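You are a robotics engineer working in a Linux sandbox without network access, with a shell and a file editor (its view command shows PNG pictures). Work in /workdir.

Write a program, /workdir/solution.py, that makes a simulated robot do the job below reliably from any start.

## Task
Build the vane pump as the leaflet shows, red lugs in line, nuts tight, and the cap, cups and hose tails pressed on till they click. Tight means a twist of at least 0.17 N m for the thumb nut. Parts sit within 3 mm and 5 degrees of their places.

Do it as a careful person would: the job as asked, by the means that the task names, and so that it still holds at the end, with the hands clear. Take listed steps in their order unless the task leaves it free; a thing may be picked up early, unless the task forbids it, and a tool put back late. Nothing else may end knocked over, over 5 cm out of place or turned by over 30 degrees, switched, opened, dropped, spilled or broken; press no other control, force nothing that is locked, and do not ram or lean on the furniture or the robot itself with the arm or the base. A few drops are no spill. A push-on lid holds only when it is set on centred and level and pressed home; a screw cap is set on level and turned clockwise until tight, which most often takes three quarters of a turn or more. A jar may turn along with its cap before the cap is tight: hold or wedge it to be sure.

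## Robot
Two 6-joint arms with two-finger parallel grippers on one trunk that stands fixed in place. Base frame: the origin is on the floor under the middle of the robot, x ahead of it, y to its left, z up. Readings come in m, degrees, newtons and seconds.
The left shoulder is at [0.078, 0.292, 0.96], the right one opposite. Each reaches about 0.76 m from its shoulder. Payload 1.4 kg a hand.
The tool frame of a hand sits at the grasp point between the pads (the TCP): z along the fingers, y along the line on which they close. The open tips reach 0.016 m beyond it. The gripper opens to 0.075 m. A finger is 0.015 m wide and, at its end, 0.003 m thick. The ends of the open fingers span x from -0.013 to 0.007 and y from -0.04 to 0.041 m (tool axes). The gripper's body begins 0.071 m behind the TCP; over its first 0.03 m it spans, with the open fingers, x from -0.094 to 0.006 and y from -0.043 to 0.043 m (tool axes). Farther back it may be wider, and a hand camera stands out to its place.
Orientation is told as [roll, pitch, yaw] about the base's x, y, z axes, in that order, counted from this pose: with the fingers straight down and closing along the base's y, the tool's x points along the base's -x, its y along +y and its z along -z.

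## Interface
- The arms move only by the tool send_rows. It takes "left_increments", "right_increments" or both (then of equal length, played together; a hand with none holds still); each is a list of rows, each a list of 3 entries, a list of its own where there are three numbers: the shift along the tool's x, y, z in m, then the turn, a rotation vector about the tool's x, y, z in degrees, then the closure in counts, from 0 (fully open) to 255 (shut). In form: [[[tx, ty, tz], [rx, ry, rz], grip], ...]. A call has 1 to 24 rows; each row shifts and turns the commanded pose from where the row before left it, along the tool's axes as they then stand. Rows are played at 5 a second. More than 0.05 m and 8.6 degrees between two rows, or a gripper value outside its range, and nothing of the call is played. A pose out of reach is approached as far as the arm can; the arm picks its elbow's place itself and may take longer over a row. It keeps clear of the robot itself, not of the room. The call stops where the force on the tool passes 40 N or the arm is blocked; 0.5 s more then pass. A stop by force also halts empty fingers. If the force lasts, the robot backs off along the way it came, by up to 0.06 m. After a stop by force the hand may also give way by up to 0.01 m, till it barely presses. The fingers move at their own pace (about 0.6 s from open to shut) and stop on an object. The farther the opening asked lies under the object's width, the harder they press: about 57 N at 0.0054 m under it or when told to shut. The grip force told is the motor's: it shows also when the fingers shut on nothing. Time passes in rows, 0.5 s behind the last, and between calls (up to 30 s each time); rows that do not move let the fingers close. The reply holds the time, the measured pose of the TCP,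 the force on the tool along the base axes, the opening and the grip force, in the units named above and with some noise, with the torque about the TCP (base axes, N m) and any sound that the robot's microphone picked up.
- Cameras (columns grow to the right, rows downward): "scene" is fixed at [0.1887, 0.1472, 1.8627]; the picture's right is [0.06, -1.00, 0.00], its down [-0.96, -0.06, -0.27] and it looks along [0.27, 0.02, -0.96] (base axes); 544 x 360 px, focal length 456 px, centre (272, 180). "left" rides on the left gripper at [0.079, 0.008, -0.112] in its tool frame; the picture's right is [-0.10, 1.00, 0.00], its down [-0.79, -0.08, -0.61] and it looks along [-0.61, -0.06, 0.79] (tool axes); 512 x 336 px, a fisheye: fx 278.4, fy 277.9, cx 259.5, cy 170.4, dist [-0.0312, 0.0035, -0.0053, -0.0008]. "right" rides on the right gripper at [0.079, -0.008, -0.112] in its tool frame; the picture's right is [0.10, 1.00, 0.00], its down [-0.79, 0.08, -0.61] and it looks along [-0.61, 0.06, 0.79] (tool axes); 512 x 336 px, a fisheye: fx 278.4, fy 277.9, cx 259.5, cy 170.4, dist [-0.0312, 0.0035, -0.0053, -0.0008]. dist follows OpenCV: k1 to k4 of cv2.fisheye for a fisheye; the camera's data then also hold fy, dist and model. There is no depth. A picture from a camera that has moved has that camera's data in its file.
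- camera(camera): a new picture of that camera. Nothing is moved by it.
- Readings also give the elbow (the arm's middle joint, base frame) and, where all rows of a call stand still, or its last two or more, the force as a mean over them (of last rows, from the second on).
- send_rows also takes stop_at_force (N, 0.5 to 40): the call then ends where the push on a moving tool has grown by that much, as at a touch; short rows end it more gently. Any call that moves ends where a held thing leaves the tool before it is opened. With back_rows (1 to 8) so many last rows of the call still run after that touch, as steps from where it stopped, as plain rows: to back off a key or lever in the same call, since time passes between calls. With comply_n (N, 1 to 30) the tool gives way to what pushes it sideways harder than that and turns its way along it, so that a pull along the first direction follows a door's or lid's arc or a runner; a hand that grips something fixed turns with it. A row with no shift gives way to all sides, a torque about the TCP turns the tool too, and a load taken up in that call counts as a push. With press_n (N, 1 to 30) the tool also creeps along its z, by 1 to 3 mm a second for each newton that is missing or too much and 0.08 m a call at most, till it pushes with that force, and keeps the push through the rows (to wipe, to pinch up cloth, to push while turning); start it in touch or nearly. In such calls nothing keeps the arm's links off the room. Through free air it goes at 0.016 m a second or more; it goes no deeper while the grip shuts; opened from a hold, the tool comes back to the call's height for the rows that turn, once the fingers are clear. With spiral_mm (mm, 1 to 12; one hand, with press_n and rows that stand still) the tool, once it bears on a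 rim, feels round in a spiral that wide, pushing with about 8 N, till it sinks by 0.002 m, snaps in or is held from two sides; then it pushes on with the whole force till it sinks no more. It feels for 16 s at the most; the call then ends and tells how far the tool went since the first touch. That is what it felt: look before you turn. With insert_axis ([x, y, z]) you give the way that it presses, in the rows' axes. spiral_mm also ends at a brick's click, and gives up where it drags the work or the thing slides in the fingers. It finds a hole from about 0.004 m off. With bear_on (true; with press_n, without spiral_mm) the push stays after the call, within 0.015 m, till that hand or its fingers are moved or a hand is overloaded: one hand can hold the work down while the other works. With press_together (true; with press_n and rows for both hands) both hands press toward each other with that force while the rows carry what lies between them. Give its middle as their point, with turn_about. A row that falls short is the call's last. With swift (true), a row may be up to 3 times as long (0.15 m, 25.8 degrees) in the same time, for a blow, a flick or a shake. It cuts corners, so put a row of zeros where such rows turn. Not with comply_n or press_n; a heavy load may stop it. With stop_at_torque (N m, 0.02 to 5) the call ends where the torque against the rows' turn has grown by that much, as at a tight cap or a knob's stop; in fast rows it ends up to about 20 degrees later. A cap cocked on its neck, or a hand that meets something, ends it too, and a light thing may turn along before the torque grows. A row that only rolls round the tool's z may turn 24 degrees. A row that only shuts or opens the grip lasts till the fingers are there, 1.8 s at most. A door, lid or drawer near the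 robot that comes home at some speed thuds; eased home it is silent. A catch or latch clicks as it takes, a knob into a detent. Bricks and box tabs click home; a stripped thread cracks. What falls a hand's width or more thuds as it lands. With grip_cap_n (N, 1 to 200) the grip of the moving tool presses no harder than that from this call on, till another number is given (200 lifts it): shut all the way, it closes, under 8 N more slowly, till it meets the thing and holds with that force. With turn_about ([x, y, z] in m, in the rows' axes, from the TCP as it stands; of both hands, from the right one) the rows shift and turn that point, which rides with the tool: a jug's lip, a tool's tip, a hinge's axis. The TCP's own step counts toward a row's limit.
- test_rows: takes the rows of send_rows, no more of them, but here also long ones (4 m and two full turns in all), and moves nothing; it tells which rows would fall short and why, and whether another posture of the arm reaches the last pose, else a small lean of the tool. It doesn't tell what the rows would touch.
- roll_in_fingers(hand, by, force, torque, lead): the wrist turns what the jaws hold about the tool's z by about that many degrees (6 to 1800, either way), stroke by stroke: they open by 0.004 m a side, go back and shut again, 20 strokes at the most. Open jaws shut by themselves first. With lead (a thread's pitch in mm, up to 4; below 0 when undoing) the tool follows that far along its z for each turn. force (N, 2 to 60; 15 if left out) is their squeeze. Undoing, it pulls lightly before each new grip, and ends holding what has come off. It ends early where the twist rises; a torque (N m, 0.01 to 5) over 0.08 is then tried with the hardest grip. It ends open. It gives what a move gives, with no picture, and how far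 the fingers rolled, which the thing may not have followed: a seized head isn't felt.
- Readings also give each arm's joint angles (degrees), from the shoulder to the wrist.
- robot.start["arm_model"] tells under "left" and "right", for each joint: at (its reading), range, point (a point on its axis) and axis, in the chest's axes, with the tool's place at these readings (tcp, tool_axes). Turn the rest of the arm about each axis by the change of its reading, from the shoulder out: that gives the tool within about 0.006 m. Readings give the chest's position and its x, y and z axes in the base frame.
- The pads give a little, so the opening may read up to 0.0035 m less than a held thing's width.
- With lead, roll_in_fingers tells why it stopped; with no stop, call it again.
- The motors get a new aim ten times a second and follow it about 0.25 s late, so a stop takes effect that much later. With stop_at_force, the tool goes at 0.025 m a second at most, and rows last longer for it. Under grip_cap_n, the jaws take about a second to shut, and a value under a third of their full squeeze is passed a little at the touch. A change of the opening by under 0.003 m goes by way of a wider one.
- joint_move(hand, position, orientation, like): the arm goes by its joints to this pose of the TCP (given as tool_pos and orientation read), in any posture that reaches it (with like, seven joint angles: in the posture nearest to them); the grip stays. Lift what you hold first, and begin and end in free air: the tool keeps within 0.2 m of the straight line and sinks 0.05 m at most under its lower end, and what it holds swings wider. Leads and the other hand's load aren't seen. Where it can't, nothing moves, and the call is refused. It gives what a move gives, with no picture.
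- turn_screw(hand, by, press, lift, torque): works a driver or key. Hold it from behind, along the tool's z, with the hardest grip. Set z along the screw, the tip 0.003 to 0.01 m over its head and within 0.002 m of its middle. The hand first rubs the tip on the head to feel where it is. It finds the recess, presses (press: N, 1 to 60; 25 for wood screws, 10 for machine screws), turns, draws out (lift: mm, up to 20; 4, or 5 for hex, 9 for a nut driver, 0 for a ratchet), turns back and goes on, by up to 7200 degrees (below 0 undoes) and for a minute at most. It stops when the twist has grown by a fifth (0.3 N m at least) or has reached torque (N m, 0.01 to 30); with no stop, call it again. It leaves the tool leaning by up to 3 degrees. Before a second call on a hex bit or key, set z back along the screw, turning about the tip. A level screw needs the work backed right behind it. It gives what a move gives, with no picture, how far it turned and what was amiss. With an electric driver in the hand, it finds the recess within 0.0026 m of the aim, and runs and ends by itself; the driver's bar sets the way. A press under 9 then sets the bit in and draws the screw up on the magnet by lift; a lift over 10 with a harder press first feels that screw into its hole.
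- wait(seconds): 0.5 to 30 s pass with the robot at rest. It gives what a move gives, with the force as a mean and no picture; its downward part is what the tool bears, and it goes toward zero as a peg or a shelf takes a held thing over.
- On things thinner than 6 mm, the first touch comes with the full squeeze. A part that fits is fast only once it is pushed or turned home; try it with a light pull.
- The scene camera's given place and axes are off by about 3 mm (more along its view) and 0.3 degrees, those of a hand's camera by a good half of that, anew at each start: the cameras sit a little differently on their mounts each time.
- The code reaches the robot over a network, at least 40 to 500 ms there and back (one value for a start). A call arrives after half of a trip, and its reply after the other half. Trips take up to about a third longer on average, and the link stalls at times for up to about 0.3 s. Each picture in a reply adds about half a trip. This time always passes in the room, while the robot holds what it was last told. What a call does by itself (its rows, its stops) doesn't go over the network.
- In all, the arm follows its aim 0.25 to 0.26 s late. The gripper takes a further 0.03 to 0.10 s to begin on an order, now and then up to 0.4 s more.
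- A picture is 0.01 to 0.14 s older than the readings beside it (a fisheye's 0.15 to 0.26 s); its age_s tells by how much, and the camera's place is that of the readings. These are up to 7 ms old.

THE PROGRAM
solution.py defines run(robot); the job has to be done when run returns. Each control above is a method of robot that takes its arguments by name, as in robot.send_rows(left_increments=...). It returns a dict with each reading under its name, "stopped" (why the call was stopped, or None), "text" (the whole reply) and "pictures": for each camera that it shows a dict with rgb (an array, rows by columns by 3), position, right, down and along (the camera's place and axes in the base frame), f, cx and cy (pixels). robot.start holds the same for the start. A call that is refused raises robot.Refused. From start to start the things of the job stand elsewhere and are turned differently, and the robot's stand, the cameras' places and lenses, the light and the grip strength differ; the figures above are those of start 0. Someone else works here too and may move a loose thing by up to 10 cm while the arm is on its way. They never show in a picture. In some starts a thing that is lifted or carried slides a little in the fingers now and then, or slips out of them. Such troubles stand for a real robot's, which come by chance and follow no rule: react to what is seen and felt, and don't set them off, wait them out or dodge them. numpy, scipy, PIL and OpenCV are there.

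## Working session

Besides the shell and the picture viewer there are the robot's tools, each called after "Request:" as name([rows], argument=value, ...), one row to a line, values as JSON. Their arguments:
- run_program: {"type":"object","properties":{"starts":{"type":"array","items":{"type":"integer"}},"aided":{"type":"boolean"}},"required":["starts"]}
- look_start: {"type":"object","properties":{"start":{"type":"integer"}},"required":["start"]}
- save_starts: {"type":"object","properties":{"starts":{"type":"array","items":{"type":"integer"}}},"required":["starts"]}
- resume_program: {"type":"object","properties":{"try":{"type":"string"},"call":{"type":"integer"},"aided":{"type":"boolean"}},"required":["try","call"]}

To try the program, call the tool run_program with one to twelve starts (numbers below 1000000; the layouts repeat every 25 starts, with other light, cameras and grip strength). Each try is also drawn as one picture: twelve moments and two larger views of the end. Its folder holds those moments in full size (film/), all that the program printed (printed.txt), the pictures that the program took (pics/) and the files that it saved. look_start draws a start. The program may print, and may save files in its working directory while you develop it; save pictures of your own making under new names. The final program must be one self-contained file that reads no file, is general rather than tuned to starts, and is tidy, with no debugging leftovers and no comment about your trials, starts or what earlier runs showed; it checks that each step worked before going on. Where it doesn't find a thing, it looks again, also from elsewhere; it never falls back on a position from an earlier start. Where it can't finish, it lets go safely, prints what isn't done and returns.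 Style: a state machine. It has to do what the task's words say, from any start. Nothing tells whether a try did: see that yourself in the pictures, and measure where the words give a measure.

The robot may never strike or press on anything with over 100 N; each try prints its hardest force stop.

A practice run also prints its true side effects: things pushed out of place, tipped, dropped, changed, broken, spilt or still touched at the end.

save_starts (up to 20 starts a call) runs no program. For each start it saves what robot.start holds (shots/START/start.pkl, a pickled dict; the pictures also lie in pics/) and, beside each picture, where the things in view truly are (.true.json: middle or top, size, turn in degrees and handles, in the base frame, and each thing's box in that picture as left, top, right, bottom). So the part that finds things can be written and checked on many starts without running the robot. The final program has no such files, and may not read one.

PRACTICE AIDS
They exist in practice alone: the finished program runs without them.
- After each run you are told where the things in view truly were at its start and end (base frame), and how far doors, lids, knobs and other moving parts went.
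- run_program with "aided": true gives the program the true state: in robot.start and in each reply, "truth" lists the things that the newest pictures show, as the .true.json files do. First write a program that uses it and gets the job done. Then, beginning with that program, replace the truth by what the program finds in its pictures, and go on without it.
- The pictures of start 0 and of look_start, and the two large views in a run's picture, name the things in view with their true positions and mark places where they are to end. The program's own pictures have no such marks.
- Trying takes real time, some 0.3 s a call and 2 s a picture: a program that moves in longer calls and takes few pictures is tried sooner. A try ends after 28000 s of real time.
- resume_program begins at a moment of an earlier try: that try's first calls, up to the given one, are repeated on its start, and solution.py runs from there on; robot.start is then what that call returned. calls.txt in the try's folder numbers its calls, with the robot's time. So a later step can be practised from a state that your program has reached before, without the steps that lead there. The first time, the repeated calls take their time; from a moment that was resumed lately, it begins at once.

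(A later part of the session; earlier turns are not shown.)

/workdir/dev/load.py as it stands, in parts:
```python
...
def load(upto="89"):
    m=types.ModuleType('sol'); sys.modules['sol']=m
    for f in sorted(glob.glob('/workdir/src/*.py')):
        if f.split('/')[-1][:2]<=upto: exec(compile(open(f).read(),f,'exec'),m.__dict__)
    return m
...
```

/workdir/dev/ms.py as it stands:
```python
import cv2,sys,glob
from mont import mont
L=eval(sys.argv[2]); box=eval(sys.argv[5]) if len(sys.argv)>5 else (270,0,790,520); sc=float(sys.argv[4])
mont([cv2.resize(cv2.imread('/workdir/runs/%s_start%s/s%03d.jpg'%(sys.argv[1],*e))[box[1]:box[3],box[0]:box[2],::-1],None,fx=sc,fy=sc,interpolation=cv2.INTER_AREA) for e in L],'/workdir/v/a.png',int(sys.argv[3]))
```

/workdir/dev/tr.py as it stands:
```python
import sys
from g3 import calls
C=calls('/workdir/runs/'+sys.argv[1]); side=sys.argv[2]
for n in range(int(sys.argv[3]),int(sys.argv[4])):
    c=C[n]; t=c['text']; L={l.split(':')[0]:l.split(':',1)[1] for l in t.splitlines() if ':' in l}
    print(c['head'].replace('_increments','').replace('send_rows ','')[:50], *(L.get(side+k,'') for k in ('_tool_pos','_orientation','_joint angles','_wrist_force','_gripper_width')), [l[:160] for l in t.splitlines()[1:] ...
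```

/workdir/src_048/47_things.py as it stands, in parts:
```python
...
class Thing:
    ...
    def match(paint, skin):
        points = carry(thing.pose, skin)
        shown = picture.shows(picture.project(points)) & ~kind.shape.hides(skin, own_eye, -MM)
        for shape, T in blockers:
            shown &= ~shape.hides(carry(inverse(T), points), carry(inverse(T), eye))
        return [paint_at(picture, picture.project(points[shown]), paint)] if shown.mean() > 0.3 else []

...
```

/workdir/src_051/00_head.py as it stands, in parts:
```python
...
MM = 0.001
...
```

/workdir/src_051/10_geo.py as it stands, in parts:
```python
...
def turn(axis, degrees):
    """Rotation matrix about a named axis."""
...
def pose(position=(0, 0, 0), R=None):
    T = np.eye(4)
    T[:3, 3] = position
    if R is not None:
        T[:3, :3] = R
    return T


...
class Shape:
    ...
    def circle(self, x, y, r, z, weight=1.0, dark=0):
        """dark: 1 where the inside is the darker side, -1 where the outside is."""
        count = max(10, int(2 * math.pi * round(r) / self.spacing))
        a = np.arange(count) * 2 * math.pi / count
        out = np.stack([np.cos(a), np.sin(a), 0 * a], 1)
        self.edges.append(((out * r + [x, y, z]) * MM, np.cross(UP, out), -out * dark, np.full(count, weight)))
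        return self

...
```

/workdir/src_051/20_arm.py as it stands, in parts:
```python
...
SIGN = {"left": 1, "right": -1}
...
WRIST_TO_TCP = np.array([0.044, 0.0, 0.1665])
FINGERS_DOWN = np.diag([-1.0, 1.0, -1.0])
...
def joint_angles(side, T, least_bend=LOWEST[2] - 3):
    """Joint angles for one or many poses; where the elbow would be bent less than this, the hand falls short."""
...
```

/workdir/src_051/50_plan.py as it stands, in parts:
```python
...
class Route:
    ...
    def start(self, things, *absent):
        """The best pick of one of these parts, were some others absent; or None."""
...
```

```bash
cd /workdir && awk '/^## 18/{f=1} f' runs/051_start104/log.txt | grep -v "heights\|pump 0\|truth" | cut -c1-200 | head -150
```

```text
## 18 blue hose tail right [10.2  0.9  inf  0. ] [-24.  56.  71.  46.  97.  58.] at [ 497.7 -470.3  750.1] rest 2 
# APPROACH t 1748.6 call 801 cpu 121 rss 199
   hover 0.54 0.62/146 [-1.2 -1.3 -2.  -1.9] miss [ 1.  -2.8  2.5]
     shot 109 hover
# GRASP t 1761.0 call 806 cpu 122 rss 199
     settle [-1.   0.9  1.4]
     settle [-1.2 -1.1  1.1]
   at 0.59/137 [-0.2  0.1 -0.7 -0.9]
     shot 110 at
   closed 18.3 53.6 [-0.5 -0.5  2.6]
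   held 0.61/104 [ 0.1  0.5  0.3 -0.7 -0.  -0.5] 0.55/106 [ 0.1 -2.2  0.3 -1.4 -0.   0.8]
     shot 111 held
# CARRY t 1769.5 call 813 cpu 122 rss 199
   goal lift 0.0 False [9.2 inf] slide 0.8
# SET_DOWN t 1775.5 call 814 cpu 122 rss 199
   held 0.65/102 [-0.   0.4 -0.1  0.1  0.1 -0. ] 0.65/101 [-0.1  1.1 -0.5  0.3  0.2 -0.4]
     shot 112 down
     settle [-0.7  1.  -0.3]
   down [-0.7  1.1 -1.6]
# CHOOSE t 1783.0 call 820 cpu 122 rss 199
## 18 blue hose tail right [5.1 2.6 2.5 0.5] [ 22.  61.  78.  69. 100. -22.] at [ 363.6 -224.7  749.8] rest 2 
# APPROACH t 1783.0 call 820 cpu 122 rss 199
   hover 0.58 0.63/114 [-0.1 -2.4 -1.4 -1.2] miss [ 0.  -0.5 -1. ]
     shot 113 hover
# GRASP t 1788.7 call 824 cpu 123 rss 199
     settle [0.5 0.2 1.1]
     settle [ 0.2  0.1 18.2]
     settle [-0.5 -0.1 20.6]
   at 0.66/118 [ 0.3  0.3  0.2 -1.6]
     shot 114 at
     settle [-0.1 -0.4 20.7]
     settle [-0.4 -0.3 20.8]
   closed 0.0 36.9 [-2.  -0.7 25.7]
# CHOOSE t 1804.1 call 834 cpu 123 rss 199
## 18 blue hose tail right [6.5 4.  2.5 3.3] [ 22.  60.  79.  68. 100. -22.] at [ 361.5 -225.9  747. ] rest 2 
# APPROACH t 1804.1 call 834 cpu 123 rss 199
   hover 0.63 0.69/117 [ 0.1 -0.5 -0.2  0. ] miss [-0.4  1.  -7.8]
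     shot 115 hover
# GRASP t 1807.1 call 837 cpu 123 rss 199
     settle [-1.5 -0.6 -6.2]
     settle [ 1.   0.5 -4. ]
     settle [ 0.5 -0.7 -1.9]
     settle [ 1.4  0.5 17.1]
     settle [ 1.4  1.3 16.7]
   at 0.68/115 [-0.2  0.  -0.4 -0.3]
     shot 116 at
     settle [ 1.5  0.9 16.9]
     settle [ 1.8  0.5 16.9]
   closed 0.0 42.3 [ 1.3  1.2 19.6]
# SEARCH t 1823.4 call 849 cpu 123 rss 199
   SEARCH 2 of 2 gone [] new []
# CHOOSE t 1858.8 call 875 cpu 134 rss 199
## 18 blue hose tail right [5.6 3.1 2.5 1.4] [ 22.  60.  80.  68. 100. -23.] at [ 363.  -226.7  748.9] rest 2 
# APPROACH t 1858.8 call 875 cpu 134 rss 199
   hover 0.63 0.68/114 [-1.5 -1.9 -0.4 -1. ] miss [-0.3  2.1  0.2]
     shot 117 hover
# GRASP t 1875.1 call 878 cpu 135 rss 199
     settle [ 0.1  0.4 -0.7]
     settle [-1.9 -0.3 16.4]
     settle [-2.4 -0.2 18. ]
   at 0.67/121 [-0.1  0.7 -0.2 -1.2]
     shot 118 at
     settle [-2.9 -0.2 19.4]
     settle [-3.2 -0.1 20.8]
   closed 0.0 41.7 [-4.8 -0.7 24.2]
# SEARCH t 1889.7 call 888 cpu 135 rss 199
   SEARCH 2 of 2 gone [] new []
# CHOOSE t 1925.5 call 914 cpu 146 rss 199
## 18 blue hose tail right [5.5 3.  2.5 1.3] [ 22.  60.  80.  67. 101. -24.] at [ 362.7 -226.1  749. ] rest 2 
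# APPROACH t 1925.5 call 914 cpu 146 rss 199
   hover 0.59 0.64/115 [-3.  -1.4 -0.2 -0.5] miss [0.3 0.3 1. ]
     shot 119 hover
# GRASP t 1942.1 call 917 cpu 146 rss 199
     settle [0.1 1.  0.2]
     settle [ 1.   1.1 19. ]
     settle [ 0.6  1.3 19.1]
   at 0.67/114 [ 0.1  0.4 -0.7 -1.3]
     shot 120 at
     settle [ 1.2  1.5 19.6]
     settle [ 1.2  1.7 18.5]
   closed 0.0 41.5 [ 0.7  1.4 21.1]
# SEARCH t 1956.9 call 927 cpu 146 rss 199
   SEARCH 2 of 2 gone [] new []
# CHOOSE t 1993.5 call 953 cpu 157 rss 199
## 18 blue hose tail right [5.5 3.  2.5 1.2] [ 22.  61.  79.  68. 100. -22.] at [ 364.5 -226.5  749.1] rest 2 
# APPROACH t 1993.5 call 953 cpu 157 rss 199
   hover 0.63 0.69/115 [ 0.  -3.1 -0.2 -0.8] miss [ 0.5 -0.9  0.9]
     shot 121 hover
# GRASP t 2010.2 call 956 cpu 158 rss 199
     settle [ 1.  -1.2  0.5]
     settle [ 1.5 -0.8 17.1]
     settle [ 1.1 -0.9 17.5]
   at 0.67/123 [ 0.  -0.4  0.7 -0.8]
     shot 122 at
     settle [ 1.4 -1.4 17.9]
     settle [ 1.7 -0.9 17.6]
   closed 0.0 42.0 [ 1.2 -2.2 19.7]
# SEARCH t 2024.3 call 966 cpu 158 rss 199
   SEARCH 2 of 2 gone ['blue hose tail(360,-225,7)r2/0.50'] new ['blue hose tail(356,-237,9)r2/0.45']
# CHOOSE t 2060.3 call 992 cpu 168 rss 199
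## 18 blue hose tail right [5.2 2.7 2.5 0.7] [ 20.  59.  82.  67.  99. -21.] at [ 356.5 -237.6  749.6] rest 2 
# APPROACH t 2060.3 call 992 cpu 168 rss 199
   hover 0.63 0.69/116 [-7.9 -2.   0.9 -0.8] miss [-0.9  1.6  1.6]
     shot 123 hover
# GRASP t 2076.1 call 995 cpu 168 rss 199
     settle [1.2 1.  0. ]
     settle [1.1 1.3 2.1]
     settle [0.9 1.1 2. ]
   at 0.61/114 [ 0.4  0.2 -0.8 -0.2]
     shot 124 at
     settle [0.8 1.5 2.3]
     settle [0.8 1.5 2.2]
   closed 18.3 53.9 [0.9 2.1 2.5]
   held 0.68/88 [ 0.1  0.  -0.1 -0.5  0.1 -0.4] 0.67/101 [ 0.1  1.1  0.1 -7.5 -0.2 13.1]
     shot 125 held
# CARRY t 2088.8 call 1005 cpu 169 rss 199
   goal lift 0.0 True [2.5 2.5] slide 0.6
# INSERT t 2094.8 call 1006 cpu 169 rss 199
   pump anew 0.58 0.59/951 [-0.1 -0.6 -0.2 -2.2 -1.1  0.4]
   held 0.81/86 [-0.   0.   0.1 -0.1  0.1  0.1] 0.81/86 [-0.1  0.1  0.1 -0.2  0.1  0.2]
     shot 126 over
   way ['2.9@135', '3.1@45', '3.4@-180'] [ 42.  44. 106. -28. 112.  13.]
     hover [1.3 1.  1.8]
     settle [1.5 1.4 1.6]
     settle [ 1.  -0.5 -0.2]
   try (0, 0) [-5.9  0.9 -1.1] [ 2.3 -1.7 -7.9] [ -0.5   0.8 -11.7   0.3   0.2   0.4]
   >> heard: snap
   sink [ 1.2 -0.4 -0.9  0.  -0.7 -0.1] h 0.8 [0.3 1.  4.5]
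# PRESS t 2116.2 call 1014 cpu 178 rss 199
# RELEASE t 2117.5 call 1015 cpu 178 rss 199
   release [ 2.4 -0.8  0.3 -0.2 -0.3  0. ] h 2.0
# CHECK t 2122.0 call 1018 cpu 178 rss 199
   pump anew 0.58 0.59/843 [-0.1 -0.5 -0.3 -0.9 -2.4  1.1]
     shot 127 check
   seen h 0.3 score 0.44 
   check 0.28087847018631873 None True False True OK
# CHOOSE t 2122.0 call 1019 cpu 187 rss 199
## 19 red hose tail right [0.8 0.3 0.5 0. ] [-20.  33. 115.   3. 100.  20.] at [ 455.1 -457.4  762.4] rest 0 
# APPROACH t 2122.0 call 1019 cpu 187 rss 199
   hover 0.58 0.64/143 [ 0.   0.4 -0.2 -2.5] miss [ 0.9 -1.2 -1. ]
     shot 128 hover
# GRASP t 2138.8 call 1023 cpu 187 rss 199
     settle [ 1.6 -0.6  1.1]
     settle [-1.4  1.5  0.7]
   at 0.64/145 [ 0.   0.7 -0.   0.3]
     shot 129 at
   closed 18.3 54.3 [-2.4  0.7  0.9]
   held 0.58/105 [ 0.  -0.3 -0.  -0.7  0.  -0.5] 0.59/104 [-0.  -1.6  0.  -0.5 -0.  -0.9]
     shot 130 held
# CARRY t 2147.3 call 1030 cpu 187 rss 199
```

```bash
cd /workdir/dev && python ms.py 051 '[(104,112),(104,113),(104,114),(104,124)]' 2 0.7 && cat ../src/20_arm.py
```

```text
# ---------------------------------------------------------------- the arm's geometry

SIGN = {"left": 1, "right": -1}
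UPPER_ARM, FOREARM, WRIST, ELBOW_BEND = 0.264, 0.2523, 0.0738, 13.75
WRIST_TO_TCP = np.array([0.044, 0.0, 0.1665])
FINGERS_DOWN = np.diag([-1.0, 1.0, -1.0])
LOWEST = np.array([-140.0, -80.0, 25.0, -86.0, 5.0, -115.0])
HIGHEST = np.array([140.0, 112.0, 168.0, 86.0, 175.0, 115.0])
COMMANDABLE = np.array([[-146.0, -86.0, 23.0, -87.5, 3.0, -117.5], [170.0, 116.0, 173.0, 87.5, 177.0, 117.5]])
STIFFNESS = np.array([80.0, 80.0, 80.0, 10.0, 10.0, 10.0])
STRETCHED = 42.0
CRUISE = TABLE + 0.18
TALLEST_PART = 45


def arm_axis(side):
    return np.array([0.06, 0.3 * SIGN[side], 0.96])


def tool_pose(side, q):
    """The TCP's pose for six joint angles."""
    s = SIGN[side]
    slopes = np.radians([q[1], q[1] + q[2] - ELBOW_BEND, q[1] + q[2] + q[3]])
    links = np.array([UPPER_ARM, FOREARM, WRIST])
    swivel = turn("z", -s * q[0])
    R = swivel @ turn("y", sum(q[1:4]) - 180) @ turn("x", s * (q[4] - 90)) @ turn("z", s * q[5]) @ FINGERS_DOWN
    wrist = swivel @ [0.02 + links @ np.sin(slopes), 0, links @ np.cos(slopes)]
    return pose(arm_axis(side) + wrist + R @ WRIST_TO_TCP, R)


def joint_angles(side, T, least_bend=LOWEST[2] - 3):
    """Joint angles for one or many poses; where the elbow would be bent less than this, the hand falls short."""
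    s = SIGN[side]
    wrist = T[..., :3, 3] - T[..., :3, :3] @ WRIST_TO_TCP - arm_axis(side)
    swivel = np.arctan2(wrist[..., 1], wrist[..., 0])
    R, c, n = T[..., :3, :3] @ FINGERS_DOWN, np.cos(swivel)[..., None], np.sin(swivel)[..., None]
    out, across = c * R[..., 0, :] + n * R[..., 1, :], c * R[..., 1, :] - n * R[..., 0, :]
    slope = np.arctan2(out[..., 2], R[..., 2, 2]) + math.pi
    r = np.hypot(wrist[..., 0], wrist[..., 1]) - 0.02 - WRIST * np.sin(slope)
    z = wrist[..., 2] - WRIST * np.cos(slope)
    squares, product = UPPER_ARM ** 2 + FOREARM ** 2, 2 * UPPER_ARM * FOREARM
    r = np.minimum(r, np.sqrt(np.abs(squares + product * math.cos(math.radians(least_bend - ELBOW_BEND)) - z * z)))
    elbow = np.arccos(np.clip((r * r + z * z - squares) / product, -1, 1))
    shoulder = np.arctan2(r, z) - np.arctan2(FOREARM * np.sin(elbow), UPPER_ARM + FOREARM * np.cos(elbow))
    q = np.stack([-s * swivel, shoulder, elbow, slope - shoulder - elbow,
                  -s * np.arcsin(np.clip(across[..., 2], -1, 1)), s * np.arctan2(across[..., 0], across[..., 1])], -1)
    return np.degrees(q) + [0, 0, ELBOW_BEND, -ELBOW_BEND, 90, 0]


# What makes the tool lie off its reading: the joints' offsets (0-5) and sag (6-8) in degrees, the shift (9-11, mm)
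# and tilt (12-13) of the arm's foot, and the errors in mm of the hand's length (14) and of the links (15-18).
USUAL_FLAWS = np.array([0, -0.2, -0.3, 0, 0, 0, 0.6, 0.8, 1.0, 3, 0, -1.5, 0, -0.55, -3, -1.3, -1.3, 0.5, 0])
FLAW_SIZES = np.array([0.7, 0.5, 0.6, 3, 2, 2, 0.2, 0.3, 0.3, 3, 3, 3, 0.3, 0.35, 3, 2.5, 2.5, 2.5, 2.5])
WORKING_POSTURE = np.array([8.0, 9.0, 100.0, 71.0, 90.0, 8.0])


def foot_shift(side, flaws):
    """The readings are zeroed so that the joints' offsets hardly move the tool in a working posture."""
    offsets = flaws[:6] - USUAL_FLAWS[:6]
    return flaws[9:12] * MM + (tool_pose(side, WORKING_POSTURE) - tool_pose(side, WORKING_POSTURE + offsets))[:3, 3]


def flawed_pose(side, q, flaws):
    slopes = np.radians([q[1], q[1] + q[2] - ELBOW_BEND, q[1] + q[2] + q[3]])
    loads = np.cumsum((np.sin(slopes) * [0.8, 0.5, 0.27])[::-1])[::-1]
    T = tool_pose(side, q + flaws[:6] + np.r_[0, flaws[6:9] * loads, 0, 0])
    links = turn("z", -SIGN[side] * q[0]) @ [flaws[15:18] @ np.sin(slopes), flaws[18], flaws[15:18] @ np.cos(slopes)]
    T = shifted(T, foot_shift(side, flaws) + (links + T[:3, 2] * flaws[14]) * MM)
    return turned_about(T, turn("x", flaws[12]) @ turn("y", flaws[13]), arm_axis(side))


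def strain_for(side, q, push):
    """How far the soft joints must be aimed beyond q for the tool to exert this torque and force."""
    T = tool_pose(side, q)
    rates = np.array([twist_between(T, tool_pose(side, q + step), T[:3, 3]) for step in 0.01 * np.eye(6)]) / 0.01
    return np.degrees(rates @ (push * np.repeat([1, math.degrees(MM)], 3)) / STIFFNESS)


def downward(newtons):
    return np.multiply.outer(newtons, [0, 0, 0, 0, 0, -1.0])


def joint_room(q):
    """Degrees left to the nearest joint limit."""
    return np.minimum(q - LOWEST, HIGHEST - q).min(-1)


def paced(start, path):
    """The same way in more rows where the elbow is nearly stretched, for the arm shakes if it moves fast there."""
    return [q for a, b in zip([start, *path], path) for q in np.linspace(
        a, b, 2 + int(abs(b[2] - a[2]) / np.interp(min(a[2], b[2]), [28, 48], [1.5, 8])))[1:]]


def hand_axes(yaw, lean):
    """Tool axes with level closing line, the fingers leaning toward the heading yaw."""
    return turn("z", yaw) @ turn("y", -lean) @ FINGERS_DOWN


def grip_for(width):
    return 255 * (1 - width / 75)


def nominal_mount(side):
    angles = [-37.77, 0, 90 + 5.6 * SIGN[side]]
    return pose([0.0788, 0.00782 * SIGN[side], -0.1132], Rotation.from_euler("xyz", angles, degrees=True).as_matrix())


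# The finger's corners as the hand camera sees them, in mm: x, distance from the inner face, z.
FINGER_TIP, FINGER_KINK, FINGER_SHOULDER = (7.53, 1.7, 11.27), (7.9, 6.2, -15.4), (8.08, 21.41, -52.13)
FINGER_BACK = (-6.43, 0, 16.38), (-45.76, 0, -42.97)
# The pads end square, this many mm beyond the TCP and to either side of it.
PAD_END, PAD_SIDE = 15.4, 6.5


def finger_points(corners, sign, width):
    return (np.array(corners, float) + [0, width / 2, 0]) * [1, sign, 1]


def finger_outline(width):
    """Edges of both fingers that stand out against the bench."""
    shape = Shape(2.5)
    for sign in (1, -1):
        tip, kink, shoulder, a, b = finger_points([FINGER_TIP, FINGER_KINK, FINGER_SHOULDER, *FINGER_BACK], sign, width)
        for start, end, inward in ((tip, kink, -sign), (kink, shoulder, -sign), (a, b, sign)):
            shape.line(start + 0.1 * (end - start), start + 0.9 * (end - start), dark=(0, inward, 0))
        shape.line(tip - [0, 0.8 * sign, 0], tip - [0, 0.2 * sign, 0], 2.0, (0, 0, -1))
    return shape


def gripper_outlines(side, width):
    """Convex pieces of the gripper that cover part of its camera's picture, in mm."""
    for sign in (1, -1):
        yield finger_points([FINGER_TIP, FINGER_KINK, (8, 0, 11), (8, 0, -15), FINGER_BACK[0], (-27, 0, -15)], sign, width)
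        yield finger_points([FINGER_KINK, FINGER_SHOULDER, (8, 0, -15), (-27, 0, -15), (6, 24, -64), (6, 0, -66),
                             (-62, 0, -66), (-30, 24, -70)], sign, width)
    for y in range(-42, 42, 14):
        yield np.array([(x, y + step, z) for x in (6, -90) for step in (0, 14) for z in (-74.5, -110)])
    for y in (-20, -1, 18):
        yield np.array([(x, (width / 2 - y - step) * SIGN[side], z)
                        for x in (6, -8) for step in (0, 19) for z in (-64, -76)])


# ---------------------------------------------------------------- one arm

class Interrupted(Exception):
    """A move was stopped by an unexpected touch or by the loss of what the hand held."""


class Arm:
    """Moves one arm by its true poses and takes its pictures."""

    LAG = np.array([0.17, 0.6, 0.38, 0.22, 0.24, 0.2])
    SLIGHT = np.array([0.06, 0.15, 0.15, 0.2, 0.2, 0.3])
    USUAL_SAG = np.array([0, 0, -0.2, 0, 0, 0])

    def __init__(self, robot, side):
        self.robot, self.side = robot, side
        self.errors = USUAL_FLAWS
        self.mount = self.first_mount = nominal_mount(side)
        self.grip, self.wood = 0, np.zeros(3, np.float32)
        self.sag = self.strain = self.USUAL_SAG
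        self.weight, self.load_point = 0.0, np.zeros(3)
        self.clicked = self.touched = self.shaken = False
        self.note(robot.start)
        self.aim = self.reading

    def note(self, reply):
        self.reply, self.stopped = reply, reply["stopped"]
        R = Rotation.from_euler("xyz", reply[self.side + "_orientation"], degrees=True).as_matrix()
        self.reading = pose(reply[self.side + "_tool_pos"], R @ FINGERS_DOWN)
        self.force = np.array(reply.get(self.side + "_mean force", reply[self.side + "_wrist_force"]))
        self.torque = np.array(reply[self.side + "_wrist_torque"])
        self.width = reply[self.side + "_gripper_width"] / MM
        self.squeeze = reply[self.side + "_grasp_force"]
        self.listen(reply)

    def listen(self, reply):
        for sound in re.findall("snap|click|pop", " ".join(re.findall("(?m)^heard.*", reply["text"]))):
            self.clicked = sound != "pop"
        return reply

    def true_pose(self, reading, errors=None):
        q = joint_angles(self.side, reading)
        return flawed_pose(self.side, q, self.errors if errors is None else errors)

    @property
    def pose(self):
        return self.true_pose(self.reading)

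    @property
    def joints(self):
        return joint_angles(self.side, self.reading)

    def rough_joints(self, T):
        """About what the joints must read for the tool to lie truly at one or many poses."""
        moved = shifted(T, -foot_shift(self.side, self.errors) - T[..., :3, 2] * self.errors[14] * MM)
        return joint_angles(self.side, moved) - self.errors[:6] - [0, 0.3, 0.6, 0, 0, 0]

    def joints_for(self, T):
        wanted = q = self.rough_joints(T)
        for _ in range(2):
            q = q + wanted - self.rough_joints(flawed_pose(self.side, q, self.errors))
        return q

    def picture(self):
        if self.shaken:
            self.note(self.robot.wait(seconds=2))
        self.shaken = False
        picture = Picture(self.listen(self.robot.camera(camera=self.side))["pictures"][self.side])
        picture.reading = picture.eye @ inverse(nominal_mount(self.side))
        picture.arm = self
        self.place(picture)
        for piece in gripper_outlines(self.side, self.width):
            picture.hide(carry(picture.tool, piece * MM), 3)
        return picture

    def place(self, picture):
        picture.tool = self.true_pose(picture.reading)
        picture.eye, picture.wood = picture.tool @ self.mount, self.wood

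    def find_mount(self, data):
        """Fits the camera's place on the hand to the open fingers in its picture."""
        picture, shape = Picture(data), finger_outline(self.width)
        picture.eye = self.mount
        loose = spread([0.15] * 3, [0.9, 0.9, 2.2], self.mount[:3, :3])
        start = best_shifts(picture, shape, np.eye(4), 8)[0][1]
        fit = Fit(picture, shape, np.eye(4), loose, self.mount[:3, 3], start, reach=8)
        fit = Fit(picture, shape, np.eye(4), loose, self.mount[:3, 3], fit.pose, reach=4)
        if fit.support > 0.6:
            self.mount = self.first_mount = inverse(fit.pose) @ self.mount
        return fit

    def play(self, aims, grip=None, **options):
        """Sends the commanded pose through these poses; ends early at a stop."""
        self.grip = self.grip if grip is None else int(np.clip(round(grip), 0, 255))
        steps, last = [], self.aim
        for aim in aims:
            twist = twist_between(last, aim, last[:3, 3])
            count = max(1, math.ceil(max(np.linalg.norm(twist[:3]) / 8.4, np.linalg.norm(twist[3:]) / 49)))
            steps += [twisted(last, twist * (k + 1) / count, last[:3, 3]) for k in range(count)]
            last = aim
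        for first in range(0, len(steps), 24):
            chain = [self.aim] + steps[first:first + 24]
            moves = [inverse(a) @ b for a, b in zip(chain, chain[1:])]
            rows = [[m[:3, 3].round(7).tolist(), np.degrees(to_rotvec(m[:3, :3])).round(5).tolist(), self.grip]
                    for m in moves]
            self.note(self.robot.send_rows(**{self.side + "_increments": rows}, **options))
            self.aim = chain[-1]
            if self.stopped or "out of reach" in self.reply["text"]:
                dbg("   !!", [line[:150] for line in self.reply["text"].splitlines() if not line.startswith(("left", "right", "chest", "time"))])
                self.anchor(self.aim_for(self.joints, np.zeros(6)))
                return False
        return True

    def anchor(self, aim=None):
        """Sets the commanded pose outright, for it is lost at a stop and creeps while the hand works in touch."""
        self.aim, stopped = self.aim if aim is None else aim, self.stopped
        angles = Rotation.from_matrix(self.aim[:3, :3] @ FINGERS_DOWN).as_euler("xyz", degrees=True)
        try:
            self.note(self.robot.joint_move(hand=self.side, position=self.aim[:3, 3].tolist(), orientation=angles.tolist(),
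                                            like=list(self.reply[self.side + "_joint angles"])))
        except self.robot.Refused:
            dbg("   !! anchor refused")
            if aim is not None:
                self.aim = self.reading
        self.stopped = stopped

    def aim_for(self, q, push, lead=0.0):
        """The pose to command for the joints to read q while the tool bears its load and exerts this push."""
        T = tool_pose(self.side, q)
        push = push + np.r_[np.cross(T[:3, :3] @ self.load_point, UP), UP] * self.weight
        self.strain = self.sag + (strain_for(self.side, q, push) if push.any() else 0)
        return tool_pose(self.side, np.clip(q + lead + self.strain, *COMMANDABLE))

    def reach(self, path, rest=3, grip=None, pushes=None, grip_first=False, **options):
        """Follows joint angles as they shall read, leading each joint by its friction.

        In touch with something, pushes gives the torque and force that the tool shall exert, in all rows or each."""
        held, aims, free = self.joints, [self.aim] * grip_first, pushes is None
        lead = np.clip(joint_angles(self.side, self.aim) - self.strain - held, -self.LAG, self.LAG)
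        if free:
            path = paced(held, path)
            bends = np.array([held, *path])[:, 2]
            self.shaken |= bends.min() < STRETCHED - 6 and np.ptp(bends) > 5
        for q, push in zip(path, np.broadcast_to(np.zeros(6) if free else pushes, (len(path), 6))):
            moving = np.abs(q - held) > self.SLIGHT
            lead, held = np.where(moving, np.sign(q - held) * self.LAG, lead), np.where(moving, q, held)
            aims.append(self.aim_for(q, push, lead))
        done = self.play(aims + aims[-1:] * rest, grip, **options)
        self.touched |= not free
        if free and self.stopped:
            raise Interrupted(self.stopped)
        if done and free and rest >= 2:
            self.sag = np.clip(self.sag + (path[-1] - self.joints) * [0, 0.3, 0.3, 0.3, 0.2, 0], -2, 2)
        return done

    def line(self, T, pace=20.0):
        """Joint angles along the straight way to T, pace mm a row at the most."""
        start = self.pose
        twist = twist_between(start, T, start[:3, 3])
        count = max(1, math.ceil(max(np.linalg.norm(twist[:3]) * 3, np.linalg.norm(twist[3:])) / pace))
        return [self.joints_for(twisted(start, twist * (k + 1) / count, start[:3, 3])) for k in range(count)]

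    def move(self, T, pace=20.0, **options):
        return self.reach(self.line(T, pace), **options)

    def miss(self, T):
        """How far the tool lies from T, in mm."""
        return (self.pose - T)[:3, 3] / MM

    def settle(self, T, tolerance, tries=3):
        """Goes straight to T and corrects until the tool lies within so many mm of it."""
        beyond = np.zeros(3)
        for _ in range(tries):
            self.move(shifted(T, beyond), 10, rest=2)
            dbg("     settle", self.miss(T))
            if np.linalg.norm(self.miss(T)) < tolerance:
                return True
            beyond -= 0.3 * np.clip(self.miss(T), -4, 4) * MM
        return False

    def rise(self, height, **options):
        """Goes up by so many mm, as straight as the joints allow."""
        start, z = self.joints, self.reading[2, 3]
        heights = z + np.linspace(0, height, math.ceil(height / 10) + 1)[1:] * MM
        return self.reach([self.raised(start, h, LOWEST[2]) for h in heights], **options)

    def ease(self):
        """Takes all strain off the joints, so that the tool stays where it is."""
        return self.play([self.aim_for(self.joints, np.zeros(6))])

    def open_to(self, width, **options):
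        return self.play([self.aim], grip_for(width), **options)

    def raised(self, q, height, least_bend=STRETCHED):
        """The posture with the TCP at least this high, as nearly over its place as the joints allow."""
        T = tool_pose(self.side, q)
        if T[2, 3] >= height:
            return q
        return np.clip(joint_angles(self.side, shifted(T, UP * (height - T[2, 3])), min(q[2], least_bend)), LOWEST, HIGHEST)

    def climb(self, q, height):
        z = tool_pose(self.side, q)[2, 3]
        return [self.raised(q, h) for h in np.linspace(z, height, math.ceil(max(height - z, 0) / 0.02) + 1)]

    def travel(self, T, relief=None, load=np.zeros((0, 3)), **options):
        """Goes up, across and down to T, high enough for the hand and the points of its load to clear the relief."""
        if self.touched:
            self.touched = False
            self.anchor()
        start, end = self.joints, self.joints_for(T)
        count = math.ceil(max(np.abs(end - start).max() / 6, math.dist(self.pose[:3, 3], T[:3, 3]) / 0.035, 1))
        across, heights = np.linspace(start, end, count + 1), np.full(count + 1, CRUISE)
        if relief:
            poses = np.array([flawed_pose(self.side, q, self.errors) for q in np.linspace(start, end, 4 * count + 1)])
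            points = np.r_[hand_points(self.side, round(max(self.width, options.get("opening", 0)))), load]
            lowest = (poses[:, 2, :3] @ points.T).min(1) + poses[:, 2, 3]
            depths = np.maximum(relief.depths(poses, points)[-1], (TABLE - lowest) / MM + TALLEST_PART)
            needed = np.pad(poses[:, 2, 3] + (depths + 15) * MM + self.reading[2, 3] - self.pose[2, 3], 4, "edge")
            needed = np.array([needed[4 * k:4 * k + 9].max() for k in range(count + 1)])
            heights = np.minimum(np.maximum.accumulate(needed), np.maximum.accumulate(needed[::-1])[::-1])
        self.sag = self.sag + (self.USUAL_SAG - self.sag) * min(count / 12, 0.6)
        ascent = self.climb(start, heights[0])[1:]
        if "opening" in options:
            if ascent:
                self.reach(ascent, 0)
            ascent, options["grip"] = [], grip_for(options.pop("opening"))
        path = [self.raised(q, height) for q, height in zip(across[1:-1], heights[1:])]
        return self.reach(ascent + path + self.climb(end, heights[-1])[::-1], **options)

    def park(self, relief=None):
        place = pose([0.27, 0.37 * SIGN[self.side], 1.0], hand_axes(10 * SIGN[self.side], 10))
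        if np.linalg.norm(self.miss(place)) > 30:
            self.travel(place, relief, rest=0, opening=0)
```

View /workdir/v/a.png

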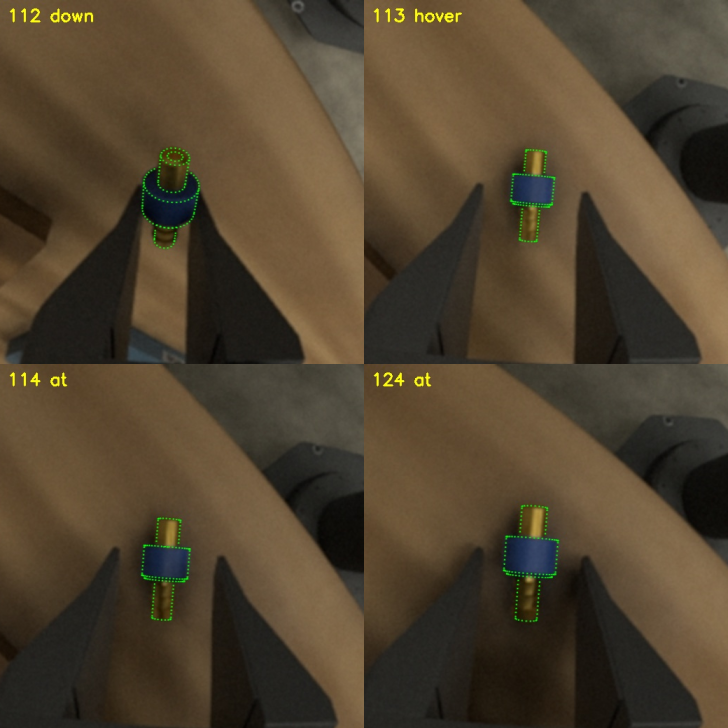

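```bash
cd /workdir/dev && python tr.py 051_start104 right 824 834; grep -A24 "^826 " ../runs/051_start104/trace.txt | cut -c1-220; sed -n 1,200p ../src/30_parts.py
```

```text
824 camera {'camera': 'right'}      
825 {'right': 4}  [0.3631, -0.2262, 0.7843]  [2.4, 28.8, 46.5]  [21.7, 56.1, 0.0, 79.4, 71.9, 99.5, -21.9]  [0.5, 0.3, 2.0]  0.0374 
826 {'right': 6}  [0.3627, -0.2264, 0.7713]  [2.3, 28.8, 46.5]  [21.7, 57.7, 0.0, 79.8, 70.0, 99.5, -21.9]  [-4.8, -1.2, 4.8]  0.0374 ['the right forearm leant on something, up to 13 N']
827 {'right': 4}  [0.362, -0.2266, 0.7737]  [2.6, 29.6, 46.6]  [21.7, 58.0, 0.0, 79.0, 71.2, 99.5, -21.8]  [-7.5, -2.7, 6.3]  0.0374 ['the right forearm leant on something, up to 19 N']
828 camera {'camera': 'right'}      
829 {'right': 5}  [0.3627, -0.2267, 0.7722]  [2.4, 29.2, 46.3]  [21.7, 58.0, 0.0, 79.1, 70.7, 99.5, -21.7]  [-3.5, -1.6, 6.6]  0.0374 ['the right forearm leant on something, up to 24 N']
830 {'right': 5}  [0.3624, -0.2266, 0.7723]  [2.6, 29.4, 46.6]  [21.7, 58.1, 0.0, 79.0, 70.9, 99.5, -21.9]  [-8.7, -3.1, 7.3]  0.0374 ['the right forearm leant on something, up to 24 N']
831 {'right': 1}  [0.3607, -0.2272, 0.7769]  [3.0, 30.1, 46.8]  [21.7, 58.0, 0.0, 78.6, 72.2, 99.5, -21.8]  [-3.0, -0.9, 3.4]  0.0374 ['the right forearm leant on something, up to 24 N']
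832 {'right': 1, 'grip_cap_n': 55.0}  [0.3607, -0.227, 0.7772]  [3.1, 30.3, 46.9]  [21.7, 58.1, 0.0, 78.4, 72.5, 99.5, -21.8]  [-5.0, -1.9, 4.0]  0.0 ['the right forearm leant on something, up to 11 N']
833 {'right': 1}  [0.3601, -0.2277, 0.7788]  [3.2, 30.4, 46.8]  [21.6, 57.9, 0.0, 78.4, 72.9, 99.5, -21.9]  [1.1, 0.3, 0.5]  0.0378 ['the right forearm leant on something, up to 11 N']
826 send_rows {'right_increments': 6}
time: 1792.6
left_tool_pos: [0.271, 0.3647, 1.0033]
left_orientation: [-0.6, -7.4, 8.7]
left_wrist_force: [0.2, 0.9, 0.0]
left_mean force: [0.18, -0.02, 0.0]
left_wrist_torque: [0.0, -0.02, -0.01]
left_gripper_width: 0.0
left_grasp_force: 36.6
left_joint angles: [-16.7, -8.1, 0.0, 106.0, 74.9, 88.4, -8.0]
left_elbow: [0.0429, 0.295, 1.2209]
right_tool_pos: [0.3627, -0.2264, 0.7713]
right_orientation: [2.3, 28.8, 46.5]
right_wrist_force: [-4.8, -1.2, 4.8]
right_mean force: [-4.71, -1.88, 4.75]
right_wrist_torque: [-0.05, 0.17, 0.0]
right_gripper_width: 0.0374
right_grasp_force: 0.1
right_joint angles: [21.7, 57.7, 0.0, 79.8, 70.0, 99.5, -21.9]
right_elbow: [0.2861, -0.2099, 1.1009]
right joints allow a turn about the tool's z of: [140.0, -90.0]
the right forearm leant on something, up to 13 N
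chest position: [-0.0001, -0.0001, 0.96]
chest axes: [[1.0, 0.0, 0.0004], [0.0, 1.0, 0.0001], [-0.0004, -0.0001, 1.0]]
827 send_rows {'right_increments': 4}


# ---------------------------------------------------------------- the pump and its parts, in mm

DECK, HOUSING, BOLT_CIRCLE, SHAFT_X, WING = 17.4, 51.2, 41.5, -3.5, 88.0
PORT_X, POST_X, POST_SEAT, POST_TOP, STUD_TOP, SHAFT_TOP = -37.5, 14.5, 29.5, 52.0, 98.4, 105.4
STUDS = [flat(a)[:2] * BOLT_CIRCLE for a in (0, 120, 240)]
DOWELS = [flat(a)[:2] * BOLT_CIRCLE for a in (60, -60)]
LUG = rectangle(-55.7, -49.5, -5.8, 5.8)


def at(x, y, z, yaw=0.0):
    return pose(np.array([x, y, z]) * MM, turn("z", yaw))


def base_shape():
    shape = Shape(2.5).prism(rectangle(-65.4, 58.2, -114.8, 114.8), 0, DECK, 0, 0, 0)
    for z in (0, DECK):
        for a, b in (((-65.4, -104), (-65.4, 104)), ((58.2, -104), (58.2, 104)),
                     ((-56, 114.8), (48, 114.8)), ((-56, -114.8), (48, -114.8))):
            shape.line((*a, z), (*b, z))
    shape.cylinder(0, 0, 52, DECK, HOUSING, side=0).prism(rectangle(-55.5, -51.5, -5.8, 5.8), DECK, 50.2)
    for y in (WING, -WING):
        shape.circle(PORT_X, y, 5.1, DECK, dark=1).outline(rectangle(-62.5, -50, y - 13.1, y + 13.1), DECK)
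        shape.cylinder(POST_X, y, 19.9, DECK, 23.4, side=0).cylinder(POST_X, y, 13.6, 23.4, POST_SEAT, side=0)
        shape.cylinder(POST_X, y, 3.75, POST_SEAT, POST_TOP, foot=0)
    for hole in DOWELS:
        shape.circle(*hole, 3.9, HOUSING, dark=1)
    for stud in STUDS:
        shape.cylinder(*stud, 2.85, HOUSING, STUD_TOP, foot=0)
    shape.prism(rectangle(SHAFT_X - 5.3, SHAFT_X + 5.3, -5.3, 5.3), HOUSING, 78.2)
    return shape.cylinder(SHAFT_X, 0, 4.9, 78.2, SHAFT_TOP, foot=0)


def lathe(steps, upper_bore=0.0, lower_bore=0.0):
    """Each step is a radius between two heights, and the bevel of its upper edge where it has one."""
    shape = Shape(1.5)
    for r, z0, z1, bevel in ((*step, 0)[:4] for step in steps):
        shape.cylinder(0, 0, r, z0, z1 - bevel, 0.3 if bevel else 1)
        if bevel:
            shape.cylinder(0, 0, r - bevel, z1 - bevel, z1, 0.8, 0, 0)
    for bore, z in ((upper_bore, steps[-1][2] - 0.01), (lower_bore, 0.01)):
        if bore:
            shape.circle(0, 0, bore, z, dark=1)
    return shape


def tube(inner, outer, z0, z1):
    return Shape().cylinder(0, 0, outer, z0, z1, bore=(0, 0, inner))


def rotor_shape():
    shape = Shape(2).cylinder(0, 0, 28.5, 0, 30).outline(rectangle(-5.6, 5.6, -5.6, 5.6), 30, dark=1)
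    for R in (turn("z", a) for a in range(0, 360, 90)):
        shape.line(R @ [11.1, -2.8, 30], R @ [11.1, 2.8, 30], 1, R[:, 0])
        for sign in (1, -1):
            shape.line(R @ [11.1, 2.8 * sign, 30], R @ [28, 2.8 * sign, 30], 1, -sign * R[:, 1])
    return shape


def ring_shape():
    shape = Shape(2.5).cylinder(0, 0, 50, 0, 30, bore=(0, 0, 33)).circle(0, 0, 33, 30).circle(0, 0, 33, 0, 0.5)
    for holes, r in ((STUDS, 3.4), (DOWELS, 4.4)):
        for hole in holes:
            shape.circle(*hole, r, 30, dark=1)
    return shape.prism(LUG, 0, 29.3)


def plate_shape():
    shape = Shape(2.5).cylinder(0, 0, 50, 0, 8).cylinder(SHAFT_X, 0, 18.6, 8, 19.7).circle(SHAFT_X, 0, 15.7, 19.7)
    for hole in STUDS:
        shape.circle(*hole, 3.2, 8, dark=1)
    return shape.prism(LUG, 0, 7.3)


BASE = base_shape()


# Each paint spans two hues (bluer, greener and brighter than the wood), give or take some blueness.
PAINTS = {"wood": ((0.03, 0.0, 0.35), (-0.12, 0.01, -0.7), 0.12), "steel": ((0.48, -0.04, 0.7), (0.36, -0.03, -0.1), 0.11),
          "iron": ((0.53, -0.04, -0.4), (0.25, -0.02, -1.2), 0.12), "black": ((0.46, -0.04, -0.5), (0.2, -0.02, -1.7), 0.14),
          "felt": ((0.28, 0.0, 0.55), (0.26, 0.0, 0.2), 0.055), "brass": ((-0.3, 0.2, 0.5), (-0.9, 0.3, -0.7), 0.18),
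          "orange": ((-0.75, 0.2, 0.25), (-1.1, 0.3, -0.5), 0.12), "blue": ((0.9, -0.14, -0.4), (1.3, -0.17, -0.8), 0.2),
          "red": ((-0.4, -0.33, -0.45), (-0.75, -0.38, -1.1), 0.2), "seal": ((-0.1, -0.13, -0.1), (-0.4, -0.2, -0.5), 0.12)}


def paint_share(hues, paint):
    """For each of these hues, how likely it is to be this paint rather than wood or something else."""
    def likelihood(lit, shaded, leeway):
        scale = np.float32([1 / leeway, 16, 4])
        span, away = (np.float32(shaded) - np.float32(lit)) * scale, (hues - np.float32(lit)) * scale
        away -= np.clip(away @ span / (span @ span), 0, 1)[..., None] * span
        return np.exp(-0.5 * np.einsum("...i,...i", away, away))

    own = likelihood(*PAINTS[paint])
    return own / (own + 0.1 + (0 if paint == "wood" else likelihood(*PAINTS["wood"])))


# The middle of the pads, where a part is gripped.
PAD = np.array([-1.0, 0.0, 7.0]) * MM


class Kind:
    """A sort of part.

    A grip is a point between the pads, the fingers' heading, the width there and a cost for a poor hold.
    marks pairs paints with the shapes that bear them; the first is the one to look for.
    push gives the height at which the fingertips can bear on it, if that is not its top, and their opening."""

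    def __init__(self, name, shape, marks, grips, period=0, flips=False, tumbles=True, weight=0.3, squeeze=35.0,
                 push=(None, 0)):
        self.name, self.shape, self.period, self.weight, self.squeeze = name, shape, period, weight, squeeze
        self.flips, self.tumbles = flips, tumbles
        marks = [(paint, region or shape) for paint, region in marks]
        self.paint, self.painted = marks[0]
        self.points = np.concatenate(list(shape.pieces()))
        self.height, self.radius = self.points[:, 2].max(), np.hypot(*self.points[:, :2].T).max()
        self.middle, self.shoulder, self.spread_to_push = UP * self.height / 2, push[0] or self.height / MM, push[1]
        over = pose(UP * self.height, turn("y", 180))
        turns = [pose(R=turn("z", a)) for a in range(0, 360, period or 15)]
        self.symmetries = np.array(turns + [over @ T for T in turns if flips])
        self.rests = [np.eye(4)] + [over] * (tumbles and not flips)
        if tumbles:
            centre = next(marks[0][1].pieces())[:, 2].mean()
            self.rests.append(pose([0, centre, self.points[:, 1].max()], turn("x", 90)))
            self.rests += [pose([-centre, 0, self.points[:, 0].max()], turn("y", 90))] * bool(period)
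        self.skins = [[(paint, region.upper_side(rest)) for paint, region in marks] for rest in self.rests]
        slants = [(0, lean) for lean in (range(-170, 181, 10) if tumbles else range(-30, 41, 10))]
        slants += itertools.product((-5, 0, 5) if grips[0][2] > 2 * self.radius / MM / 3 else (0,), np.arange(45, 58, 2.5))
        self.grasps = np.array([pose(np.array(point) * MM, hand_axes(yaw + aside, lean)) @ pose(-PAD)
                                for point, yaw, _, _ in grips for aside, lean in slants])
        self.widths, self.poor = np.repeat([grip[2:] for grip in grips], len(slants), 0).T

    def yaws(self, rest, step):
        """The headings in which it looks different as it rests in this way."""
        return range(0, self.period or (1 if rest[2, 2] ** 2 > 0.5 else 180 if self.flips else 360), step)

    def like_rest(self, T):
        """Of the poses in which the part looks as at T, the one that is nearest to one of its rests."""
        return max(T @ self.symmetries, key=lambda like: max(rest[2, :3] @ like[2, :3] for rest in self.rests))


def round_kind(name, shape, mark, heights, width, **options):
    return Kind(name, shape, [mark], [((0, 0, height), 0, width, 2 * k) for k, height in enumerate(heights)], **options)


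DOWEL = round_kind("dowel pin", lathe([(3.9, 0, 28)]), ("steel", None), [23], 7.8, flips=True, squeeze=55.0)
NUT = round_kind("thumb nut", lathe([(5.9, 0, 12.2), (10.8, 12.2, 23.6)], 3.1, 3.1), ("brass", tube(3, 11, 12.2, 24)),
                 [19, 14], 22)
FILTER = round_kind("felt filter", lathe([(10.9, 0, 25.5)], 4.4, 4.4), ("felt", tube(4.4, 11, 0, 26)), [20], 22,
                    flips=True, push=(None, 10))
CAP = round_kind("bearing cap", lathe([(22.4, 0, 22, 1.4), (11, 22, 35, 1.4)], 0, 19), ("black", None), [32], 22)
CUP = round_kind("filter cup", lathe([(17.4, 0, 41, 2.5)], 0, 14), ("orange", None), [30], 35, push=(None, 6))
BLUE_TAIL, RED_TAIL = (round_kind(colour + " hose tail", lathe([(4.8, 0, 12), (9.8, 12, 26, 1.2), (4.1, 26, 43)], 2.6, 2.6),
                                  (colour, tube(4.4, 10, 12, 26)), [25], 19.6, squeeze=55.0, push=(26, 11))
                       for colour in ("blue", "red"))
BEARING = round_kind("ball bearing", lathe([(15, 0, 8.3)], 5.1).circle(0, 0, 12.3, 8.3).circle(0, 0, 7.75, 8.3),
                     ("seal", tube(7.4, 12.6, 0, 8.6)), [12], 30, tumbles=False, push=(None, 16))
VANE = Kind("carbon vane", Shape(1.5).prism(rectangle(-8.4, 8.4, -2.4, 2.4), 0, 29), [("black", None)],
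            [((x, 0, 26), 0, 4.8, 0) for x in (0, -4, 4)] + [((0, 0, 25), 90, 16.8, 0)], 180, flips=True)
ROTOR = Kind("slotted rotor", rotor_shape(), [("iron", tube(8, 28.5, 0, 30))],
             [((0, 0, 23), yaw, 57, 0) for yaw in range(0, 90, 15)], 90, tumbles=False, weight=4.7, squeeze=55.0,
             push=(None, 30))
RING = Kind("cylinder ring", ring_shape(), [("steel", tube(33, 50, 0, 30)), ("red", Shape().prism(LUG, 20, 29.3))],
            [((*flat(a)[:2] * BOLT_CIRCLE, 22), a + side, 17, 0) for a in range(0, 360, 15) if abs(a - 180) > 15
             for side in (90, -90)], 360, tumbles=False, weight=3.5, squeeze=55.0, push=(None, 73))
PLATE = Kind("end plate", plate_shape(), [("steel", tube(8, 50, 0, 8)), ("red", Shape().prism(LUG, 0, 7.3))],
             [((SHAFT_X, 0, 18.5), yaw, 37.2, 0) for yaw in range(0, 360, 15)], 360, tumbles=False, weight=1.8,
             squeeze=55.0, push=(None, 31))


class Stand:
    """A wooden block that holds parts ready in its sockets."""

    TOP = 17

    def __init__(self, width, length, sockets, holes=(), pegs=()):
        self.shape = Shape(2.5).prism(rectangle(-width / 2, width / 2, -length / 2, length / 2), 0, self.TOP)
        self.half, self.sockets = np.array([width, length]) / 2 * MM, sockets
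        for x, y, r in holes:
            self.shape.circle(x, y, r, self.TOP, 2.0, dark=1)
            self.sockets += [(kind, at(x, y, 4.5)) for kind in (DOWEL, BLUE_TAIL, RED_TAIL)]
        for peg in pegs:
            self.shape.cylinder(*peg, 2.4, self.TOP, 27, 0, 0, 0)


HOLDER = Stand(36, 135.4, [(VANE, at(0, y, 8)) for y in (-48, -16, 16, 48)])
RACK = Stand(83.6, 196, [], [(22, 78, 4.4), (22, 34, 4.4), (22, -18, 5.1), (22, -70, 5.1)], [(-22, 70), (-22, 14), (-22, -42)])
```

```bash
cd /workdir && for d in runs/051_* runs/048_*; do python3 - $d <<'E'
import sys,re,collections
d=sys.argv[1]; C=collections.defaultdict(list); n=0
for l in open(d+'/trace.txt'):
    m=re.match(r'(\d+) (send_rows|camera|wait|joint_move)',l)
    if m: n=int(m[1]); continue
    if re.match(r'(left|right)[_ ]|chest|time|heard|$',l): continue
    if 'torque grew' in l: continue
    C[re.sub(r'[\d.]+','#',l.strip())[:110]].append((n,re.findall(r'[\d.]+',l)[-1:] ))
for k,v in C.items(): print(d[5:],k,len(v),[(a,*b) for a,b in v][:8])
E
done | cut -c1-300
```

```text
051_start103 stopped in row # (left hand): the held thing left the tool; the commanded pose is now the measured one 1 [(123, '7')]
051_start104 the right forearm leant on something, up to # N 38 [(826, '13'), (827, '19'), (829, '24'), (830, '24'), (831, '24'), (832, '11'), (833, '11'), (841, '12')]
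051_start116 stops so far: #, the hardest at # N 114 [(100, '40'), (101, '40'), (102, '40'), (103, '40'), (104, '40'), (105, '40'), (107, '40'), (109, '40')]
051_start116 stopped in row # (right hand): the force on the tool passed its limit at # N (the readings are from after the  1 [(100, '40')]
051_start116 stopped in row # (right hand): the arm was blocked (hand on something outside); the commanded pose is now the  1 [(209, '12')]
048_start51 stops so far: #, the hardest at # N 107 [(286, '40'), (287, '40'), (288, '40'), (289, '40'), (290, '40'), (291, '40'), (293, '40'), (295, '40')]
048_start51 stopped in row # (left hand): the force on the tool passed its limit at # N (the readings are from after the s 5 [(286, '40'), (318, '40'), (350, '40'), (383, '40'), (418, '40')]
048_start54 stopped in row # (left hand): the held thing left the tool; the commanded pose is now the measured one 1 [(93, '7')]
048_start56 stopped in row # (left hand): the held thing left the tool; the commanded pose is now the measured one 1 [(97, '8')]
048_start56 stops so far: #, the hardest at # N 512 [(363, '40'), (364, '40'), (365, '40'), (366, '40'), (367, '40'), (368, '40'), (370, '40'), (372, '40')]
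048_start56 stopped in row # (right hand): the force on the tool passed its limit at # N (the readings are from after the  1 [(363, '40')]
048_start58 stopped in row # (left hand): the held thing left the tool; the commanded pose is now the measured one 2 [(350, '12'), (389, '1')]
048_start58 stopped in row # (right hand): the held thing left the tool; the commanded pose is now the measured one 1 [(951, '1')]
048_start62 stops so far: #, the hardest at # N 572 [(324, '40'), (325, '40'), (326, '40'), (327, '40'), (328, '40'), (330, '40'), (331, '40'), (332, '40')]
048_start62 stopped in row # (left hand): the force on the tool passed its limit at # N (the readings are from after the s 1 [(324, '40')]
048_start64 stops so far: #, the hardest at # N 454 [(226, '40'), (227, '40'), (228, '40'), (229, '40'), (230, '40'), (232, '40'), (233, '40'), (234, '40')]
048_start64 stopped in row # (left hand): the force on the tool passed its limit at # N (the readings are from after the s 1 [(226, '40')]
048_start72 stopped in row # (right hand): the held thing left the tool; the commanded pose is now the measured one 1 [(764, '6')]
```

```bash
cd /workdir/dev && cat load.py | head -20; cat > w1.py <<'E'
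import load; from sol import *
import pickle, json
ims=[]
for s in (0,3,7):
    try: st=pickle.load(open(f'/workdir/shots/{s}/start.pkl','rb'))
    except Exception as e: print(e); continue
    d=st['pictures']['scene']; P=np.array(d['position']); R=np.array([d['right'],d['down'],d['along']])
    Z=4; im=cv2.resize(d['rgb'],None,fx=Z,fy=Z,interpolation=cv2.INTER_CUBIC); im=np.uint8(255*(im/255.)**0.6)
    def pr(x):
        c=(np.atleast_2d(x)-P)@R.T; return ((c[:,:2]/c[:,2:]*d['f']+[d['cx'],d['cy']])+.5)*Z
    for side in SIGN:
        Rr=Rotation.from_euler('xyz',st[side+'_orientation'],degrees=True).as_matrix(); T=pose(st[side+'_tool_pos'],Rr@FINGERS_DOWN)
        q=joint_angles(side,T); w=T[:3,3]-T[:3,:3]@WRIST_TO_TCP
        out=turn('z',-SIGN[side]*q[0])@turn('y',sum(q[1:4])-180)
        for k in range(0,121,20):
            for y in (-30,0,30):
                u=pr(w+out@np.array([k,y,0])*MM)[0]; cv2.circle(im,(int(u[0]),int(u[1])),3,(255,255,0) if k!=100 else (255,0,0),-1)
        u=pr(w)[0].astype(int); ims.append(cv2.copyMakeBorder(im,300,300,300,300,0)[u[1]+300-260:u[1]+300+200,u[0]+300-200:u[0]+300+200])
cv2.imwrite('/workdir/v/a.png',np.vstack([np.hstack(ims[:3]),np.hstack(ims[3:6])])[...,::-1])
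E
python w1.py
```

```text
import glob,sys,types
def load(upto="89"):
    m=types.ModuleType('sol'); sys.modules['sol']=m
    for f in sorted(glob.glob('/workdir/src/*.py')):
        if f.split('/')[-1][:2]<=upto: exec(compile(open(f).read(),f,'exec'),m.__dict__)
    return m
load()
```

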